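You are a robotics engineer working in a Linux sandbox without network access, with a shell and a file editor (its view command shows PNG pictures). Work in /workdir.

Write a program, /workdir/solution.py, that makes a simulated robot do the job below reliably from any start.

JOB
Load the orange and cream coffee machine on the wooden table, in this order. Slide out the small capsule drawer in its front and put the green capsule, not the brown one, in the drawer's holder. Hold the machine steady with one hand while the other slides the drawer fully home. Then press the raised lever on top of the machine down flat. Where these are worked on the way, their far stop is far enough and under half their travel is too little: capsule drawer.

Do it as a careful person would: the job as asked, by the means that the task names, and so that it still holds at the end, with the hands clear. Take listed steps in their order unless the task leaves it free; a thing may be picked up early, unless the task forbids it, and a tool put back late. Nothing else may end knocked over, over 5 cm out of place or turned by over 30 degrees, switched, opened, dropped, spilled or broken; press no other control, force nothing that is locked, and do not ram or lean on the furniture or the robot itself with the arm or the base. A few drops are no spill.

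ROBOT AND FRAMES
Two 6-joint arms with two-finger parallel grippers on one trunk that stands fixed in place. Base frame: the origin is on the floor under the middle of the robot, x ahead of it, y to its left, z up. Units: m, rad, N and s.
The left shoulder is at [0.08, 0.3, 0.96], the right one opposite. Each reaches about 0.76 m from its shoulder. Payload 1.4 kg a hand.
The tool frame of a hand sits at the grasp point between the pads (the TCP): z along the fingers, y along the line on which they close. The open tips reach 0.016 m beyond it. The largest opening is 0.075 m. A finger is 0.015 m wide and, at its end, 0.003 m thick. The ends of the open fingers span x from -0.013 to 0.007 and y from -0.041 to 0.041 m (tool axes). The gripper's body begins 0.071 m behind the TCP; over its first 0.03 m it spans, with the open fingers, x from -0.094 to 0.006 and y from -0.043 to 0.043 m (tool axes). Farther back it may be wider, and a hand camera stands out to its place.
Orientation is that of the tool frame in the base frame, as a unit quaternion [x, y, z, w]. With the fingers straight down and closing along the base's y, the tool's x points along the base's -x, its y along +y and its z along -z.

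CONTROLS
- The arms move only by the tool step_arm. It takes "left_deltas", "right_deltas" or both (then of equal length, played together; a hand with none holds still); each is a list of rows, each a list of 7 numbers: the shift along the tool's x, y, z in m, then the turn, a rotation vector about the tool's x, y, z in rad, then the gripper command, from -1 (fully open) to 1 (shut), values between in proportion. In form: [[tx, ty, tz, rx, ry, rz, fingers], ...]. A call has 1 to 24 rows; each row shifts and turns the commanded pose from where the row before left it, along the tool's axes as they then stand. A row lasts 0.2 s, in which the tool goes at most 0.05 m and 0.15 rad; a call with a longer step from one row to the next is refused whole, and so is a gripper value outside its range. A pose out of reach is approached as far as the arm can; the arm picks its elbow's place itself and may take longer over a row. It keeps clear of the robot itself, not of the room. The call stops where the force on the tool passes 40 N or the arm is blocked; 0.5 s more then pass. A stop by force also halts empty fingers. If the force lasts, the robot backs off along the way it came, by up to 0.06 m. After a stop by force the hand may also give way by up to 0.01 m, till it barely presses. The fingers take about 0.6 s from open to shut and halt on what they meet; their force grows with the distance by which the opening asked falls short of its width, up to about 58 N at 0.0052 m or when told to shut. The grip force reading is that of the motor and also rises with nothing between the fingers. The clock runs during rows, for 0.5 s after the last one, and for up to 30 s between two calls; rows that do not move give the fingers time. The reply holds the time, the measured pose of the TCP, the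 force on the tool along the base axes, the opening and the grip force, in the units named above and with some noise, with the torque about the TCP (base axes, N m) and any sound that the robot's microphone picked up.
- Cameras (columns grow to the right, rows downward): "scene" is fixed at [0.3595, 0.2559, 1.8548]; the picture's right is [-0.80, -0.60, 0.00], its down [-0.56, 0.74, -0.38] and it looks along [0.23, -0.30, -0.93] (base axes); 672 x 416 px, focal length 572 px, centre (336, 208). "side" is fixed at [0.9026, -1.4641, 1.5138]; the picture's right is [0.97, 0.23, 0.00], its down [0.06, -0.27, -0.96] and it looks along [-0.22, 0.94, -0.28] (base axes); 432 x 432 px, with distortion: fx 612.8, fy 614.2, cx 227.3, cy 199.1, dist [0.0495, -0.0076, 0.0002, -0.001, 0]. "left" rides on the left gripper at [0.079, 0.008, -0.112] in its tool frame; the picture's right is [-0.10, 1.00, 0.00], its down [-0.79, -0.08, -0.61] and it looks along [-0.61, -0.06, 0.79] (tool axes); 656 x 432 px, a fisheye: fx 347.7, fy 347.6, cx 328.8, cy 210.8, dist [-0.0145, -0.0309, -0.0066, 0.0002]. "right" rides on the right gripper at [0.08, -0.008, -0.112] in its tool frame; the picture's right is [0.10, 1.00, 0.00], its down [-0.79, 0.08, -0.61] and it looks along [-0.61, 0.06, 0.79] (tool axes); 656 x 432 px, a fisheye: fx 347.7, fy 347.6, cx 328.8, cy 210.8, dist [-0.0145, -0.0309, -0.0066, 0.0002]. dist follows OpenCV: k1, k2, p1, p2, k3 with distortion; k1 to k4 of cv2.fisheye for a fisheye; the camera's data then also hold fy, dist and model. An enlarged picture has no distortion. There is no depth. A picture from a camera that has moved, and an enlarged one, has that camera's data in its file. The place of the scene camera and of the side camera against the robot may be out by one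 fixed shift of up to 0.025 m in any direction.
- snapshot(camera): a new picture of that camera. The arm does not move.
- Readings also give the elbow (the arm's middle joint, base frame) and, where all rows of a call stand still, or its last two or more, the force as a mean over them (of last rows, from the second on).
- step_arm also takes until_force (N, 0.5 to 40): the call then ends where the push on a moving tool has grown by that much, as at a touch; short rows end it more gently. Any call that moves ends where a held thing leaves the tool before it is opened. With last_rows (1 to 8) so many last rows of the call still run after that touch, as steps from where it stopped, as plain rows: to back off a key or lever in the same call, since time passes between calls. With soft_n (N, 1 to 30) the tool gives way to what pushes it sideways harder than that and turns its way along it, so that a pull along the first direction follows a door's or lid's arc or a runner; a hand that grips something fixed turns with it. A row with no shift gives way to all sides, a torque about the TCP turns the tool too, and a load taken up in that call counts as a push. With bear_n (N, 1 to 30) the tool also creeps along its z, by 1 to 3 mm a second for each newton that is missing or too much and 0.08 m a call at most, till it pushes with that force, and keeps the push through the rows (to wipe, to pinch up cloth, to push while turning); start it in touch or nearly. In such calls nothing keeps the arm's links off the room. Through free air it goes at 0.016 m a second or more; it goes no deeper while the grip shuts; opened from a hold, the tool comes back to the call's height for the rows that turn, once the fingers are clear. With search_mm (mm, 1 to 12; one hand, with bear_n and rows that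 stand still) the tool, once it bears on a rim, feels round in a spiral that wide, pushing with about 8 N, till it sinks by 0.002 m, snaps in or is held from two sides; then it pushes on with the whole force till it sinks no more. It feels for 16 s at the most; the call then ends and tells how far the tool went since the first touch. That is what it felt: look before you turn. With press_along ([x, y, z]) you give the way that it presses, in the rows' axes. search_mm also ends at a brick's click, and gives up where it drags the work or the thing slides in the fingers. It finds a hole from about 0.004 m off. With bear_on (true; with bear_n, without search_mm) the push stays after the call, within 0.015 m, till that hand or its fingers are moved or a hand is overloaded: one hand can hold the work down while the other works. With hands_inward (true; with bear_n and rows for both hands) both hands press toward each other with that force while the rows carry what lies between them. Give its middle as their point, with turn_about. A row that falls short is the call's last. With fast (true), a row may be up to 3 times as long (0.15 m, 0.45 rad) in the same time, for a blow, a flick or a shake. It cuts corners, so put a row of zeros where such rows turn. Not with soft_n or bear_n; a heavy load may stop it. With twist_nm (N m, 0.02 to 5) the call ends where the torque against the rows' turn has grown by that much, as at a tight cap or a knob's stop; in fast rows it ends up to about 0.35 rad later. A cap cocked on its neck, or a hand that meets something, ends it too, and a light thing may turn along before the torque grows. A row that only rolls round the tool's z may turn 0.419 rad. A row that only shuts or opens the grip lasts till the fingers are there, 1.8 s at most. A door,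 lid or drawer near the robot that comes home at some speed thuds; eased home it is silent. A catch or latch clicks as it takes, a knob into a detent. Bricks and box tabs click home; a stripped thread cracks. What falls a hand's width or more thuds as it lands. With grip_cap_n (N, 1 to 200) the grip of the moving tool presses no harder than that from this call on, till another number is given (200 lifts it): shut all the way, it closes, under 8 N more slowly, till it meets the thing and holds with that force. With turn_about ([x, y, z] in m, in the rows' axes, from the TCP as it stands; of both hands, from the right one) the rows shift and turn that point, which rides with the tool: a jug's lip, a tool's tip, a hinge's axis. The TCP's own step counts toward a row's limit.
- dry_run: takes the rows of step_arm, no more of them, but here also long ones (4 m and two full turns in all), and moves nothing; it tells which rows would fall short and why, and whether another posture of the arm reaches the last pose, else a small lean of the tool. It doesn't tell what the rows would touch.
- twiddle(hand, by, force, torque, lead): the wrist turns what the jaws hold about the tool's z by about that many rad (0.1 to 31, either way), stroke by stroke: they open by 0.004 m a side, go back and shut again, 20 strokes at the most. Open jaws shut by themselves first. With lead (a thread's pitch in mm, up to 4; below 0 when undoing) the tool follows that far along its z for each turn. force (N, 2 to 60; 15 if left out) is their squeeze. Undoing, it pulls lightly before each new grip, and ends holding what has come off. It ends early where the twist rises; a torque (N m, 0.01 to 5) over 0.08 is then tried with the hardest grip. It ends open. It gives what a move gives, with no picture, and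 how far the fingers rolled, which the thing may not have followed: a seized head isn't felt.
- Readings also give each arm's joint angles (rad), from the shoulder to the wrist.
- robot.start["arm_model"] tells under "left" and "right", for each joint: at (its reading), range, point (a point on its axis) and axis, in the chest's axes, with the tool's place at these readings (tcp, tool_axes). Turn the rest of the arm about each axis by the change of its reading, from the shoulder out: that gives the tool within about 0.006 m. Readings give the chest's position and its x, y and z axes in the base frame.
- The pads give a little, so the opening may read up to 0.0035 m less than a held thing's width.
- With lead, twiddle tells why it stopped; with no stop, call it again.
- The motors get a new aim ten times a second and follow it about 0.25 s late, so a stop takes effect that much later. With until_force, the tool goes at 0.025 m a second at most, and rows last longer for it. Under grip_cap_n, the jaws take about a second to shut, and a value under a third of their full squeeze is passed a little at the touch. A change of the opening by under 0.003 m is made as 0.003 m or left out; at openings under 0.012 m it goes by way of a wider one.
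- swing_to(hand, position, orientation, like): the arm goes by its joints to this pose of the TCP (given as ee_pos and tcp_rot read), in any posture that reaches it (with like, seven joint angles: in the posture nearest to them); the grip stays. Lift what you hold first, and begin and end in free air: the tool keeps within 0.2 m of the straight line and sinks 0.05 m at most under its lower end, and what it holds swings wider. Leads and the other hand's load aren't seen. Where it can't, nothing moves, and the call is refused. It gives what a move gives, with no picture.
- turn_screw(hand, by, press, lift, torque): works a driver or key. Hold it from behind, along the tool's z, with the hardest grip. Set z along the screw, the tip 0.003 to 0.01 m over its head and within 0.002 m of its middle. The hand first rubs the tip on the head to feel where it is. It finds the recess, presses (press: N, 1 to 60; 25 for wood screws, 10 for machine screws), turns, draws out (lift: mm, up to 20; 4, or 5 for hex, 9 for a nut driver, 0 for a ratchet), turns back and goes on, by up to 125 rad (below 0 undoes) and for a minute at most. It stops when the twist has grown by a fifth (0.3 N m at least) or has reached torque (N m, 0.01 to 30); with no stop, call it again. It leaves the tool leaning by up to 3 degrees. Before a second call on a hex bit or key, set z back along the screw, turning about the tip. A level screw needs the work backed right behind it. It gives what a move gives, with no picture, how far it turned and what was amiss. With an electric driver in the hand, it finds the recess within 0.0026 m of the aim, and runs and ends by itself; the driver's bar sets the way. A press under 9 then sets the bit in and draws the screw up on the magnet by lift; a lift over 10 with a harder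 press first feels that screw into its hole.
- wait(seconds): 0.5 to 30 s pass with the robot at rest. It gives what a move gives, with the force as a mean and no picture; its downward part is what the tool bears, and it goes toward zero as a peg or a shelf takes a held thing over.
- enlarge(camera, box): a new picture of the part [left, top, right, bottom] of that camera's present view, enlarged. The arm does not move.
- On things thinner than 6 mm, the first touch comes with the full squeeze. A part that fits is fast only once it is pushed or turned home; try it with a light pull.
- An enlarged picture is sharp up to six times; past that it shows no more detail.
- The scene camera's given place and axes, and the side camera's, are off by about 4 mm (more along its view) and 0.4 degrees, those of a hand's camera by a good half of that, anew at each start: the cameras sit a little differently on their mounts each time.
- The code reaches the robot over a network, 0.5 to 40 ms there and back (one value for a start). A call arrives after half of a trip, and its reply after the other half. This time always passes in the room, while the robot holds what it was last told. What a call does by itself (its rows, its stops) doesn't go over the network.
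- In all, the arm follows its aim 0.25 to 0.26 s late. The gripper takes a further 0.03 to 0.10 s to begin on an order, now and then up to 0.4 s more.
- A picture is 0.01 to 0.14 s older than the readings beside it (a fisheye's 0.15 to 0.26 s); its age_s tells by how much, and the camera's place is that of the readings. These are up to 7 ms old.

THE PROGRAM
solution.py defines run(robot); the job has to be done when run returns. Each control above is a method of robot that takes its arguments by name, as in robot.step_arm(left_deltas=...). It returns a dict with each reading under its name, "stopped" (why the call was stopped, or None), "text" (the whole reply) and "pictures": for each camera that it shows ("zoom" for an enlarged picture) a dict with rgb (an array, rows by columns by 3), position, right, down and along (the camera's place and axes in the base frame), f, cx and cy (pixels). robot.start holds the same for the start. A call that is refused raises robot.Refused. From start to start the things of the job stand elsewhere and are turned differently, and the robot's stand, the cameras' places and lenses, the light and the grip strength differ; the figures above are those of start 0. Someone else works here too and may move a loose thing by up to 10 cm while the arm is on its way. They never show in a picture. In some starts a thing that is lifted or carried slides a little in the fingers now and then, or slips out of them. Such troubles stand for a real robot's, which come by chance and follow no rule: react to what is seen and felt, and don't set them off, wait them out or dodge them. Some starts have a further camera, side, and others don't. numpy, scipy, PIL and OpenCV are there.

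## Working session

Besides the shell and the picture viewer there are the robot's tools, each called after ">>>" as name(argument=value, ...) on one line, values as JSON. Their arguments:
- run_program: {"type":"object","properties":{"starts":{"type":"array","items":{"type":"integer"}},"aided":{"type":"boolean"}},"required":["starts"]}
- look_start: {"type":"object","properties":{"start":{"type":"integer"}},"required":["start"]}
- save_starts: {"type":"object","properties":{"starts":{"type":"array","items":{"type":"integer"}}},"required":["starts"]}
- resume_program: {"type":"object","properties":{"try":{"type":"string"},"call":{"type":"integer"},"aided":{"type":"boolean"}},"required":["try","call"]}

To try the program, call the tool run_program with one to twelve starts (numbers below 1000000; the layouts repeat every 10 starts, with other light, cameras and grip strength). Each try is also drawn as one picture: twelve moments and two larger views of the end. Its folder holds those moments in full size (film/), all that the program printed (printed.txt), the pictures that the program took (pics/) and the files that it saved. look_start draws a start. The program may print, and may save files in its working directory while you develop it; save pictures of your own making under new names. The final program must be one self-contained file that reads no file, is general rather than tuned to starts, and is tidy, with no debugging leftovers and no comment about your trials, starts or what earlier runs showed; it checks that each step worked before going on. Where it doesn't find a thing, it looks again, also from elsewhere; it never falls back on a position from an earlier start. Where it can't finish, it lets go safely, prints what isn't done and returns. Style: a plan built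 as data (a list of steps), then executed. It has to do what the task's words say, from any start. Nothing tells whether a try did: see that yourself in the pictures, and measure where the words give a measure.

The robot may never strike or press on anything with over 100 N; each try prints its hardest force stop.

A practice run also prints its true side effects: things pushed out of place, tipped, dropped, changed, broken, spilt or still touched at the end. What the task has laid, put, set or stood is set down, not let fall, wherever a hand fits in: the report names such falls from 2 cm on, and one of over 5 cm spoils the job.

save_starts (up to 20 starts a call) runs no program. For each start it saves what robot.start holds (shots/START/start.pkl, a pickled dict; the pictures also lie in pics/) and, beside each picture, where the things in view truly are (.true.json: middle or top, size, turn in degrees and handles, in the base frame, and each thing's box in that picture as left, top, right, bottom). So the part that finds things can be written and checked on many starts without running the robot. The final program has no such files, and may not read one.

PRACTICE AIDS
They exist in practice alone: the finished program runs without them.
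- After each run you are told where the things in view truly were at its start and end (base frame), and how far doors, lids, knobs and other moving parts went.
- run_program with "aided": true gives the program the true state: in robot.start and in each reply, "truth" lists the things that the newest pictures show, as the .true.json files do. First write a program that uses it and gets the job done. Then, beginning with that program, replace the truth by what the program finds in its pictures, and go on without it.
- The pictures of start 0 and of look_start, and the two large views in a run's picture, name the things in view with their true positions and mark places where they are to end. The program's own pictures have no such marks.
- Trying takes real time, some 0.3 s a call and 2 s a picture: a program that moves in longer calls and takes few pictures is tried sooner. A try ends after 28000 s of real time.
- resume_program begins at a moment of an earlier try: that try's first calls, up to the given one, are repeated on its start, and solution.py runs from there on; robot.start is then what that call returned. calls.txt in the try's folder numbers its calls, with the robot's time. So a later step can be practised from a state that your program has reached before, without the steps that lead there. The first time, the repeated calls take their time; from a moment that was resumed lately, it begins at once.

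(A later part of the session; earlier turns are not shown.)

>>> run_program(starts=[121,132,143,154], aided=true)

```text
start 121: the program ran to its end; ended at 249 s after 221 calls; force stops 0; side effects: none; picture: runs/020_start121/film.png
truly, at the start (base frame, m): capsule drawer middle [0.56, -0.018, 0.924], slid to 0.0001 (shut 0.0, open 0.072); coffee capsule middle [0.419, -0.075, 0.764], turned -150.0 degrees; capsule holder top [0.582, -0.009, 0.924], turned -69.0 degrees; capsule coffee machine middle [0.667, 0.023, 0.871], turned -69.0 degrees; piercing lever middle [0.641, 0.013, 1.079], turned to 54.3 degrees (shut 0.0, open 55.0); coffee capsule middle [0.4, -0.24, 0.764], turned -180.0 degrees; crumb of crust middle [0.375, 0.24, 0.752], turned 180.0 degrees; crumb of crust middle [0.328, 0.244, 0.753], turned -46.0 degrees; crumb of crust middle [0.35, 0.224, 0.752], turned -113.0 degrees; napkin middle [0.377, 0.387, 0.751], its own corners [[0.52, 0.525, 0.751], [0.26, 0.532, 0.753], [0.245, 0.266, 0.751], [0.505, 0.259, 0.752]], 100% lying open; crumb of crust middle [0.305, 0.228, 0.751], turned 22.0 degrees; mandarin middle [0.608, 0.27, 0.779], turned 180.0 degrees; fruit bowl middle [0.65, 0.27, 0.779], turned -180.0 degrees; mandarin middle [0.663, 0.242, 0.778], turned 180.0 degrees; mandarin middle [0.672, 0.299, 0.779], turned -179.0 degrees; baguette middle [0.65, 0.48, 0.776], turned 180.0 degrees
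truly, at the end (base frame, m): capsule drawer middle [0.474, -0.04, 0.924], slid to 0.072 (shut 0.0, open 0.072); coffee capsule middle [0.493, -0.035, 0.941], turned 118.0 degrees; capsule holder top [0.497, -0.033, 0.924], turned -72.0 degrees; capsule coffee machine middle [0.651, 0.017, 0.871], turned -72.0 degrees; piercing lever middle [0.625, 0.009, 1.079], turned to 54.4 degrees (shut 0.0, open 55.0); crumb of crust middle [0.375, 0.24, 0.752], turned 180.0 degrees; crumb of crust middle [0.328, 0.244, 0.753], turned -46.0 degrees; coffee capsule middle [0.4, -0.24, 0.764], turned -180.0 degrees; crumb of crust middle [0.35, 0.224, 0.752], turned -113.0 degrees; crumb of crust middle [0.305, 0.228, 0.751], turned 22.0 degrees; napkin middle [0.377, 0.387, 0.751], its own corners [[0.52, 0.525, 0.751], [0.26, 0.532, 0.753], [0.245, 0.266, 0.751], [0.505, 0.259, 0.752]], 100% lying open; mandarin middle [0.608, 0.27, 0.779], turned 180.0 degrees; short coffee button middle [0.551, 0.026, 0.995], slid to -0.0 (shut 0.0, open 0.002); long coffee button middle [0.576, -0.048, 0.995], slid to -0.0 (shut 0.0, open 0.002); fruit bowl middle [0.65, 0.27, 0.779], turned -180.0 degrees; mandarin middle [0.663, 0.242, 0.778], turned 180.0 degrees
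truly, parts that move: capsule drawer slides from 0 (shut) to 72 (open) mm: 0.1 at the start, 0 to 72 on the way, 72 at the end; piercing lever turns from 0 (shut) to 55 (open) degrees: 54.3 at the start, 54.3 to 54.4 on the way, 54.4 at the end; long coffee button slides from 0 (shut) to 2 (open) mm: -0 at the start, -0 to -0 on the way, -0 at the end; short coffee button slides from 0 (shut) to 2 (open) mm: -0 at the start, -0 to -0 on the way, -0 at the end; radio tuning knob turns from 0 (shut) to 270 (open) degrees: 0 at the start, 0 to 0 on the way, 0 at the end; radio volume knob turns from 0 (shut) to 270 (open) degrees: 0 at the start, 0 to 0 on the way, 0 at the end
drop at share 0.85 height 0.237
#57 Could not put the capsule in the holder: dropped on purpose.
#77 Could not pick up the green capsule: there is no room to take the capsule.
#104 Could not pick up the green capsule: the capsule is not in the fingers (opening 0.048 m).
#106 While letting go: the right arm stopped in row 4 (right hand): the held thing left the tool; the commanded pose is now the measured one.
#125 Could not pick up the green capsule: there is no room to take the capsule.
#146 Could not pick up the green capsule: there is no room to take the capsule.
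#162 Could not pick up the green capsule: there is no room to take the capsule.
#180 Could not pick up the green capsule: there is no room to take the capsule.
#198 Could not pick up the green capsule: there is no room to take the capsule.
#216 Could not pick up the green capsule: there is no room to take the capsule.
#221 Not done: pick up the green capsule; put the capsule in the holder; hold the machine steady; slide the drawer home; let go of the machine; press the lever flat; take the hands clear

start 132: the program ran to its end; ended at 119 s after 113 calls; force stops 0; side effects: capsule green was dropped, not set down; picture: runs/020_start132/film.png
truly, at the start (base frame, m): capsule drawer middle [0.488, 0.03, 0.924], slid to 0.0001 (shut 0.0, open 0.072); coffee capsule middle [0.355, -0.065, 0.764], turned -158.0 degrees; capsule holder top [0.511, 0.03, 0.924], turned -90.0 degrees; capsule coffee machine middle [0.602, 0.03, 0.871], turned -90.0 degrees; piercing lever middle [0.575, 0.03, 1.079], turned to 54.4 degrees (shut 0.0, open 55.0); coffee capsule middle [0.35, -0.24, 0.764], turned -180.0 degrees; crumb of crust middle [0.325, 0.24, 0.752], turned 180.0 degrees; napkin middle [0.327, 0.387, 0.751], its own corners [[0.47, 0.525, 0.751], [0.21, 0.532, 0.753], [0.195, 0.266, 0.751], [0.455, 0.259, 0.752]], 100% lying open; crumb of crust middle [0.3, 0.224, 0.752], turned -113.0 degrees; crumb of crust middle [0.278, 0.244, 0.753], turned -46.0 degrees; mandarin middle [0.558, 0.27, 0.779], turned 180.0 degrees; crumb of crust middle [0.255, 0.228, 0.751], turned 22.0 degrees; fruit bowl middle [0.6, 0.27, 0.779], turned -180.0 degrees; mandarin middle [0.613, 0.242, 0.778], turned 180.0 degrees; mandarin middle [0.622,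 0.299, 0.779], turned -179.0 degrees; short coffee button middle [0.51, 0.069, 0.995], slid to -0.0 (shut 0.0, open 0.002)
truly, at the end (base frame, m): capsule drawer middle [0.417, 0.03, 0.924], slid to 0.0707 (shut 0.0, open 0.072); coffee capsule middle [0.312, -0.134, 0.766], turned 169.0 degrees; capsule holder top [0.441, 0.03, 0.924], turned -90.0 degrees; capsule coffee machine middle [0.602, 0.03, 0.871], turned -90.0 degrees; piercing lever middle [0.575, 0.03, 1.079], turned to 54.4 degrees (shut 0.0, open 55.0); coffee capsule middle [0.35, -0.24, 0.764], turned -180.0 degrees; crumb of crust middle [0.325, 0.24, 0.752], turned 180.0 degrees; short coffee button middle [0.51, 0.069, 0.995], slid to -0.0 (shut 0.0, open 0.002); napkin middle [0.327, 0.387, 0.751], its own corners [[0.47, 0.525, 0.751], [0.21, 0.532, 0.753], [0.195, 0.266, 0.751], [0.455, 0.259, 0.752]], 100% lying open; crumb of crust middle [0.3, 0.224, 0.752], turned -113.0 degrees; crumb of crust middle [0.278, 0.244, 0.753], turned -46.0 degrees; crumb of crust middle [0.255, 0.228, 0.751], turned 22.0 degrees; mandarin middle [0.558, 0.27, 0.779], turned 180.0 degrees; fruit bowl middle [0.6, 0.27, 0.779], turned -180.0 degrees; long coffee button middle [0.51, -0.009, 0.995], slid to -0.0 (shut 0.0, open 0.002); mandarin middle [0.613, 0.242, 0.778], turned 180.0 degrees
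truly, parts that move: capsule drawer slides from 0 (shut) to 72 (open) mm: 0.1 at the start, 0 to 70.7 on the way, 70.7 at the end; piercing lever turns from 0 (shut) to 55 (open) degrees: 54.4 at the start, 54.4 to 54.4 on the way, 54.4 at the end; short coffee button slides from 0 (shut) to 2 (open) mm: -0 at the start, -0 to -0 on the way, -0 at the end; long coffee button slides from 0 (shut) to 2 (open) mm: -0 at the start, -0 to -0 on the way, -0 at the end
drop at share 0.74 height 0.191
#56 Could not put the capsule in the holder: dropped on purpose.
#69 Could not pick up the green capsule: the capsule can't be righted.
#75 Could not pick up the green capsule: the capsule can't be righted.
#81 Could not pick up the green capsule: the capsule can't be righted.
#87 Could not pick up the green capsule: the capsule can't be righted.
#93 Could not pick up the green capsule: the capsule can't be righted.
#99 Could not pick up the green capsule: the capsule can't be righted.
#105 Could not pick up the green capsule: the capsule can't be righted.
#111 Could not pick up the green capsule: the capsule can't be righted.
#113 Not done: pick up the green capsule; put the capsule in the holder; hold the machine steady; slide the drawer home; let go of the machine; press the lever flat; take the hands clear

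start 143: the program ran to its end; ended at 118 s after 115 calls; force stops 0; side effects: none; picture: runs/020_start143/film.png
truly, at the start (base frame, m): capsule drawer middle [0.59, -0.011, 0.924], slid to 0.0001 (shut 0.0, open 0.072); coffee capsule middle [0.447, 0.048, 0.764], turned -90.0 degrees; capsule holder top [0.613, -0.013, 0.924], turned -95.0 degrees; capsule coffee machine middle [0.704, -0.021, 0.871], turned -95.0 degrees; piercing lever middle [0.676, -0.019, 1.079], turned to 54.3 degrees (shut 0.0, open 55.0); coffee capsule middle [0.396, -0.028, 0.764], turned 135.0 degrees; long coffee button middle [0.608, -0.052, 0.995], slid to -0.0 (shut 0.0, open 0.002); tea towel middle [0.572, -0.573, 1.037], its own corners [[0.661, -0.478, 0.911], [0.473, -0.657, 0.913], [0.491, -0.667, 0.918], [0.67, -0.483, 0.921]], 6% lying open; short coffee button middle [0.615, 0.026, 0.995], slid to -0.0 (shut 0.0, open 0.002); capsule coffee machine plug middle [0.807, -0.31, 0.771], turned 134.0 degrees
truly, at the end (base frame, m): capsule drawer middle [0.518, -0.004, 0.924], slid to 0.072 (shut 0.0, open 0.072); coffee capsule middle [0.429, 0.065, 0.766], turned -109.0 degrees; capsule holder top [0.542, -0.006, 0.924], turned -95.0 degrees; capsule coffee machine middle [0.704, -0.021, 0.871], turned -95.0 degrees; piercing lever middle [0.676, -0.019, 1.079], turned to 54.4 degrees (shut 0.0, open 55.0); coffee capsule middle [0.396, -0.028, 0.764], turned 135.0 degrees; tea towel middle [0.572, -0.573, 1.037], its own corners [[0.661, -0.478, 0.911], [0.473, -0.657, 0.913], [0.491, -0.667, 0.918], [0.67, -0.483, 0.921]], 6% lying open; long coffee button middle [0.608, -0.052, 0.995], slid to -0.0 (shut 0.0, open 0.002); short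 coffee button middle [0.615, 0.026, 0.995], slid to -0.0 (shut 0.0, open 0.002)
truly, parts that move: capsule drawer slides from 0 (shut) to 72 (open) mm: 0.1 at the start, 0 to 72 on the way, 72 at the end; piercing lever turns from 0 (shut) to 55 (open) degrees: 54.3 at the start, 54.3 to 54.4 on the way, 54.4 at the end; long coffee button slides from 0 (shut) to 2 (open) mm: -0 at the start, -0 to -0 on the way, -0 at the end; short coffee button slides from 0 (shut) to 2 (open) mm: -0 at the start, -0 to -0 on the way, -0 at the end; radio tuning knob turns from 0 (shut) to 270 (open) degrees: 0 at the start, 0 to 0 on the way, 0 at the end
drop at share 0.63 height 0.175
#58 Could not put the capsule in the holder: dropped on purpose.
#71 Could not pick up the green capsule: there is no room to take the capsule.
#77 Could not pick up the green capsule: there is no room to take the capsule.
#83 Could not pick up the green capsule: there is no room to take the capsule.
#89 Could not pick up the green capsule: there is no room to take the capsule.
#95 Could not pick up the green capsule: there is no room to take the capsule.
#101 Could not pick up the green capsule: there is no room to take the capsule.
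#107 Could not pick up the green capsule: there is no room to take the capsule.
#113 Could not pick up the green capsule: there is no room to take the capsule.
#115 Not done: pick up the green capsule; put the capsule in the holder; hold the machine steady; slide the drawer home; let go of the machine; press the lever flat; take the hands clear

start 154: the program ran to its end; ended at 503 s after 332 calls; force stops 0; side effects: none; picture: runs/020_start154/film.png
truly, at the start (base frame, m): capsule drawer middle [0.521, -0.111, 0.924], slid to 0.0001 (shut 0.0, open 0.072); coffee capsule middle [0.397, -0.132, 0.764], turned -99.0 degrees; capsule holder top [0.539, -0.097, 0.924], turned -52.0 degrees; capsule coffee machine middle [0.611, -0.041, 0.871], turned -52.0 degrees; piercing lever middle [0.589, -0.058, 1.079], turned to 54.3 degrees (shut 0.0, open 55.0); coffee capsule middle [0.4, -0.24, 0.764], turned -180.0 degrees; crumb of crust middle [0.375, 0.24, 0.752], turned 180.0 degrees; crumb of crust middle [0.328, 0.244, 0.753], turned -46.0 degrees; crumb of crust middle [0.35, 0.224, 0.752], turned -113.0 degrees; napkin middle [0.377, 0.387, 0.751], its own corners [[0.52, 0.525, 0.751], [0.26, 0.532, 0.753], [0.245, 0.266, 0.751], [0.505, 0.259, 0.752]], 100% lying open; crumb of crust middle [0.305, 0.228, 0.751], turned 22.0 degrees; mandarin middle [0.608, 0.27, 0.779], turned 180.0 degrees; long coffee button middle [0.562, -0.128, 0.995], slid to -0.0 (shut 0.0, open 0.002); fruit bowl middle [0.65, 0.27, 0.779], turned -180.0 degrees; short coffee button middle [0.514, -0.067, 0.995], slid to -0.0 (shut 0.0, open 0.002); mandarin middle [0.663, 0.242, 0.778], turned 180.0 degrees
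truly, at the end (base frame, m): capsule drawer middle [0.521, -0.112, 0.924], slid to 0.0 (shut 0.0, open 0.072); coffee capsule middle [0.544, -0.095, 0.939], turned -135.0 degrees; capsule holder top [0.54, -0.097, 0.924], turned -52.0 degrees; capsule coffee machine middle [0.611, -0.041, 0.871], turned -52.0 degrees; piercing lever middle [0.558, -0.083, 1.003], turned to 0.4 degrees (shut 0.0, open 55.0); coffee capsule middle [0.4, -0.24, 0.764], turned -180.0 degrees; crumb of crust middle [0.328, 0.244, 0.753], turned -46.0 degrees; crumb of crust middle [0.375, 0.24, 0.752], turned 180.0 degrees; crumb of crust middle [0.35, 0.224, 0.752], turned -113.0 degrees; crumb of crust middle [0.305, 0.228, 0.751], turned 22.0 degrees; napkin middle [0.377, 0.387, 0.751], its own corners [[0.52, 0.525, 0.751], [0.26, 0.532, 0.753], [0.245, 0.266, 0.751], [0.505, 0.259, 0.752]], 100% lying open; long coffee button middle [0.563, -0.129, 0.995], slid to -0.0 (shut 0.0, open 0.002); short coffee button middle [0.514, -0.068, 0.995], slid to -0.0 (shut 0.0, open 0.002); mandarin middle [0.608, 0.27, 0.779], turned 180.0 degrees; fruit bowl middle [0.65, 0.27, 0.779], turned -180.0 degrees; mandarin middle [0.663, 0.242, 0.778], turned 180.0 degrees
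truly, parts that move: capsule drawer slides from 0 (shut) to 72 (open) mm: 0.1 at the start, 0 to 69.4 on the way, 0 at the end; piercing lever turns from 0 (shut) to 55 (open) degrees: 54.3 at the start, 0.4 to 54.5 on the way, 0.4 at the end; long coffee button slides from 0 (shut) to 2 (open) mm: -0 at the start, -0 to -0 on the way, -0 at the end; short coffee button slides from 0 (shut) to 2 (open) mm: -0 at the start, -0 to -0 on the way, -0 at the end
drop at share 0.78 height 0.221
#60 Could not put the capsule in the holder: dropped on purpose.
#63 While letting go: the right arm stopped in row 4 (right hand): the held thing left the tool; the commanded pose is now the measured one.
#115 Could not pick up the green capsule: the capsule is not in the fingers (opening 0.001 m).
#140 Could not pick up the green capsule: there is no free place for the capsule.
#141 While letting go: there is no free place for the capsule.
#189 Could not pick up the green capsule: the capsule is not in the fingers (opening 0.001 m).
#215 Could not pick up the green capsule: there is no free place for the capsule.
#216 While letting go: there is no free place for the capsule.
#332 Done: the capsule is in, the drawer is home and the lever is flat.
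```

```bash
cd /workdir && for s in 121 132 143 154; do echo == $s; awk '/dropped on purpose/{p=1} p' runs/020_start$s/log.txt | grep -E "capsule overlap|grasp|^Could|C=|M=|stopped|set_down" | sed -e 's/capsule overlap//; s/clutter.*//' | awk '{$1=$1};1' | cut -c1-140 | uniq | head -$([ $s = 154 ] && echo 44 || ([ $s = 121 ] && echo 16 || echo 4)); done
```

```text
== 121
Could not put the capsule in the holder: dropped on purpose.
#65 pic scene C=[0.513,-0.034,0.941]/78
0.69 (next 0.51) xyz [ 0.501 -0.027 0.944] uvz [164.2 -0.4 189.2] axis [-0.982 0.112 0.149]
grasp right heading 15 tilt 45
0.61 (next 0.58) xyz [ 0.526 -0.02 0.945] uvz [138.8 0.8 191.4] axis [-0.909 0.378 0.173]
Could not pick up the green capsule: there is no room to take the capsule.
0.68 (next 0.55) xyz [ 0.501 -0.027 0.945] uvz [164.1 -0.4 189.2] axis [-0.983 0.108 0.148]
grasp right heading 15 tilt 45
0.54 (next 0.52) xyz [ 0.516 -0.022 0.945] uvz [150.5 -0.9 191.5] axis [-0.901 0.397 0.173]
0.54 (next 0.53) xyz [ 0.528 -0.022 0.95 ] uvz [139.4 3. 196.5] axis [-0.851 0.496 0.175]
0.52 (next 0.51) xyz [ 0.524 -0.026 0.953] uvz [144.6 5.3 199.6] axis [-0.888 0.425 0.176]
Could not pick up the green capsule: the capsule is not in the fingers (opening 0.048 m).
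> set_down
#106 t131.9 r n24 uvz [220.5 -32.1 294.6] F(uvz) [ 1.9 1.4 -2.6] w 0.0308 stopped in row 4 (right hand): the held thing left the tool; the c
!! set_down the right arm stopped in row 4 (right hand): the held thing left the tool; the commanded pose is now the measured one
While letting go: the right arm stopped in row 4 (right hand): the held thing left the tool; the commanded pose is now the measured one.
== 132
Could not put the capsule in the holder: dropped on purpose.
#64 pic scene C=[0.312,-0.134,0.766]/78
0.66 (next 0.66) xyz [ 0.312 -0.132 0.771] uvz [289.3 162.3 14. ] axis [0.396 0.901 0.178]
Could not pick up the green capsule: the capsule can't be righted.
== 143
Could not put the capsule in the holder: dropped on purpose.
#66 pic scene C=[0.429,0.065,0.766]/78
0.59 (next 0.57) xyz [0.433 0.07 0.766] uvz [280.4 -61.3 13.9] axis [-0.913 0.367 0.176]
Could not pick up the green capsule: there is no room to take the capsule.
== 154
Could not put the capsule in the holder: dropped on purpose.
> set_down
#63 t84.4 r n16 uvz [232.3 -39.8 277.4] F(uvz) [-0.1 1.5 -0.4] w 0.0190 stopped in row 4 (right hand): the held thing left the tool; the com
!! set_down the right arm stopped in row 4 (right hand): the held thing left the tool; the commanded pose is now the measured one
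While letting go: the right arm stopped in row 4 (right hand): the held thing left the tool; the commanded pose is now the measured one.
#69 pic scene s=0.0694 C=[0.328,0.052,0.764]/180
0.71 (next 0.49) xyz [0.333 0.043 0.772] uvz [ 165.8 -246.9 14.1] axis [-0. -0. -1.]
grasp left heading 47 tilt -35
0.89 (next 0.48) xyz [0.326 0.041 0.766] uvz [ 174. -249.1 9.4] axis [ 0.021 0.006 -1. ]
0.92 (next 0.49) xyz [0.325 0.042 0.766] uvz [ 174. -249.9 10.1] axis [ 0.033 0.007 -0.999]
0.84 (next 0.45) xyz [0.325 0.042 0.767] uvz [ 174.1 -250.7 10.8] axis [ 0.013 0.025 -1. ]
#91 pic left C=[0.352,0.081,0.822]/180
0.73 (next 0.55) xyz [0.352 0.073 0.826] uvz [ 133.4 -258.4 69.6] axis [ 0.039 0.036 -0.999]
> set_down
#98 pic scene C=[0.358,-0.061,0.766]/78
0.57 (next 0.48) xyz [ 0.362 -0.07 0.771] uvz [ 212.8 -138.6 14.5] axis [-0.095 0.98 0.177]
grasp left heading -47 tilt 10
0.76 (next 0.54) xyz [ 0.361 -0.071 0.768] uvz [ 214.2 -138.1 12.1] axis [-0.021 0.983 0.181]
0.72 (next 0.52) xyz [ 0.36 -0.072 0.767] uvz [ 216.3 -138.2 10.7] axis [-0.015 0.984 0.177]
0.71 (next 0.50) xyz [ 0.36 -0.073 0.769] uvz [ 216.9 -137.5 12.2] axis [-0.025 0.985 0.173]
Could not pick up the green capsule: the capsule is not in the fingers (opening 0.001 m).
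#122 pic scene s=0.0683 C=[0.336,-0.039,0.766]/78
0.58 (next 0.57) xyz [ 0.34 -0.048 0.775] uvz [ 215.4 -171.2 14.5] axis [0.132 0.975 0.178]
grasp left heading -60 tilt 10
0.67 (next 0.65) xyz [ 0.34 -0.047 0.769] uvz [ 217.5 -170.2 12.9] axis [0.171 0.969 0.179]
0.76 (next 0.52) xyz [ 0.338 -0.051 0.768] uvz [ 221.1 -167.9 11.3] axis [0.159 0.97 0.183]
0.70 (next 0.61) xyz [ 0.339 -0.051 0.768] uvz [ 220.8 -167.8 11.2] axis [0.158 0.97 0.184]
#140 pic left C=[0.327,-0.029,0.832]/79
0.72 (next 0.57) xyz [ 0.331 -0.039 0.835] uvz [ 219.1 -182.4 78.7] axis [0.209 0.961 0.18 ]
> set_down
!! set_down there is no free place for the capsule
Could not pick up the green capsule: there is no free place for the capsule.
> set_down
!! set_down there is no free place for the capsule
#147 pic scene C=[0.271,0.093,0.764]/180
0.72 (next 0.47) xyz [0.278 0.085 0.772] uvz [ 184.1 -314. 13.9] axis [-0. -0.002 -1. ]
grasp left heading 30 tilt -35
0.79 (next 0.49) xyz [0.269 0.086 0.766] uvz [ 192.5 -319.1 9.1] axis [ 0.019 0.001 -1. ]
0.94 (next 0.48) xyz [0.27 0.084 0.766] uvz [ 193.2 -317.1 9.3] axis [ 0.033 0.006 -0.999]
0.86 (next 0.45) xyz [0.27 0.084 0.767] uvz [ 192.9 -317. 10.5] axis [ 0.021 0.003 -1. ]
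#165 pic left C=[0.306,0.112,0.821]/180
0.73 (next 0.48) xyz [0.307 0.104 0.824] uvz [ 151.4 -310.3 67.2] axis [ 0.045 0.015 -0.999]
> set_down
#172 pic scene C=[0.355,-0.064,0.766]/78
```

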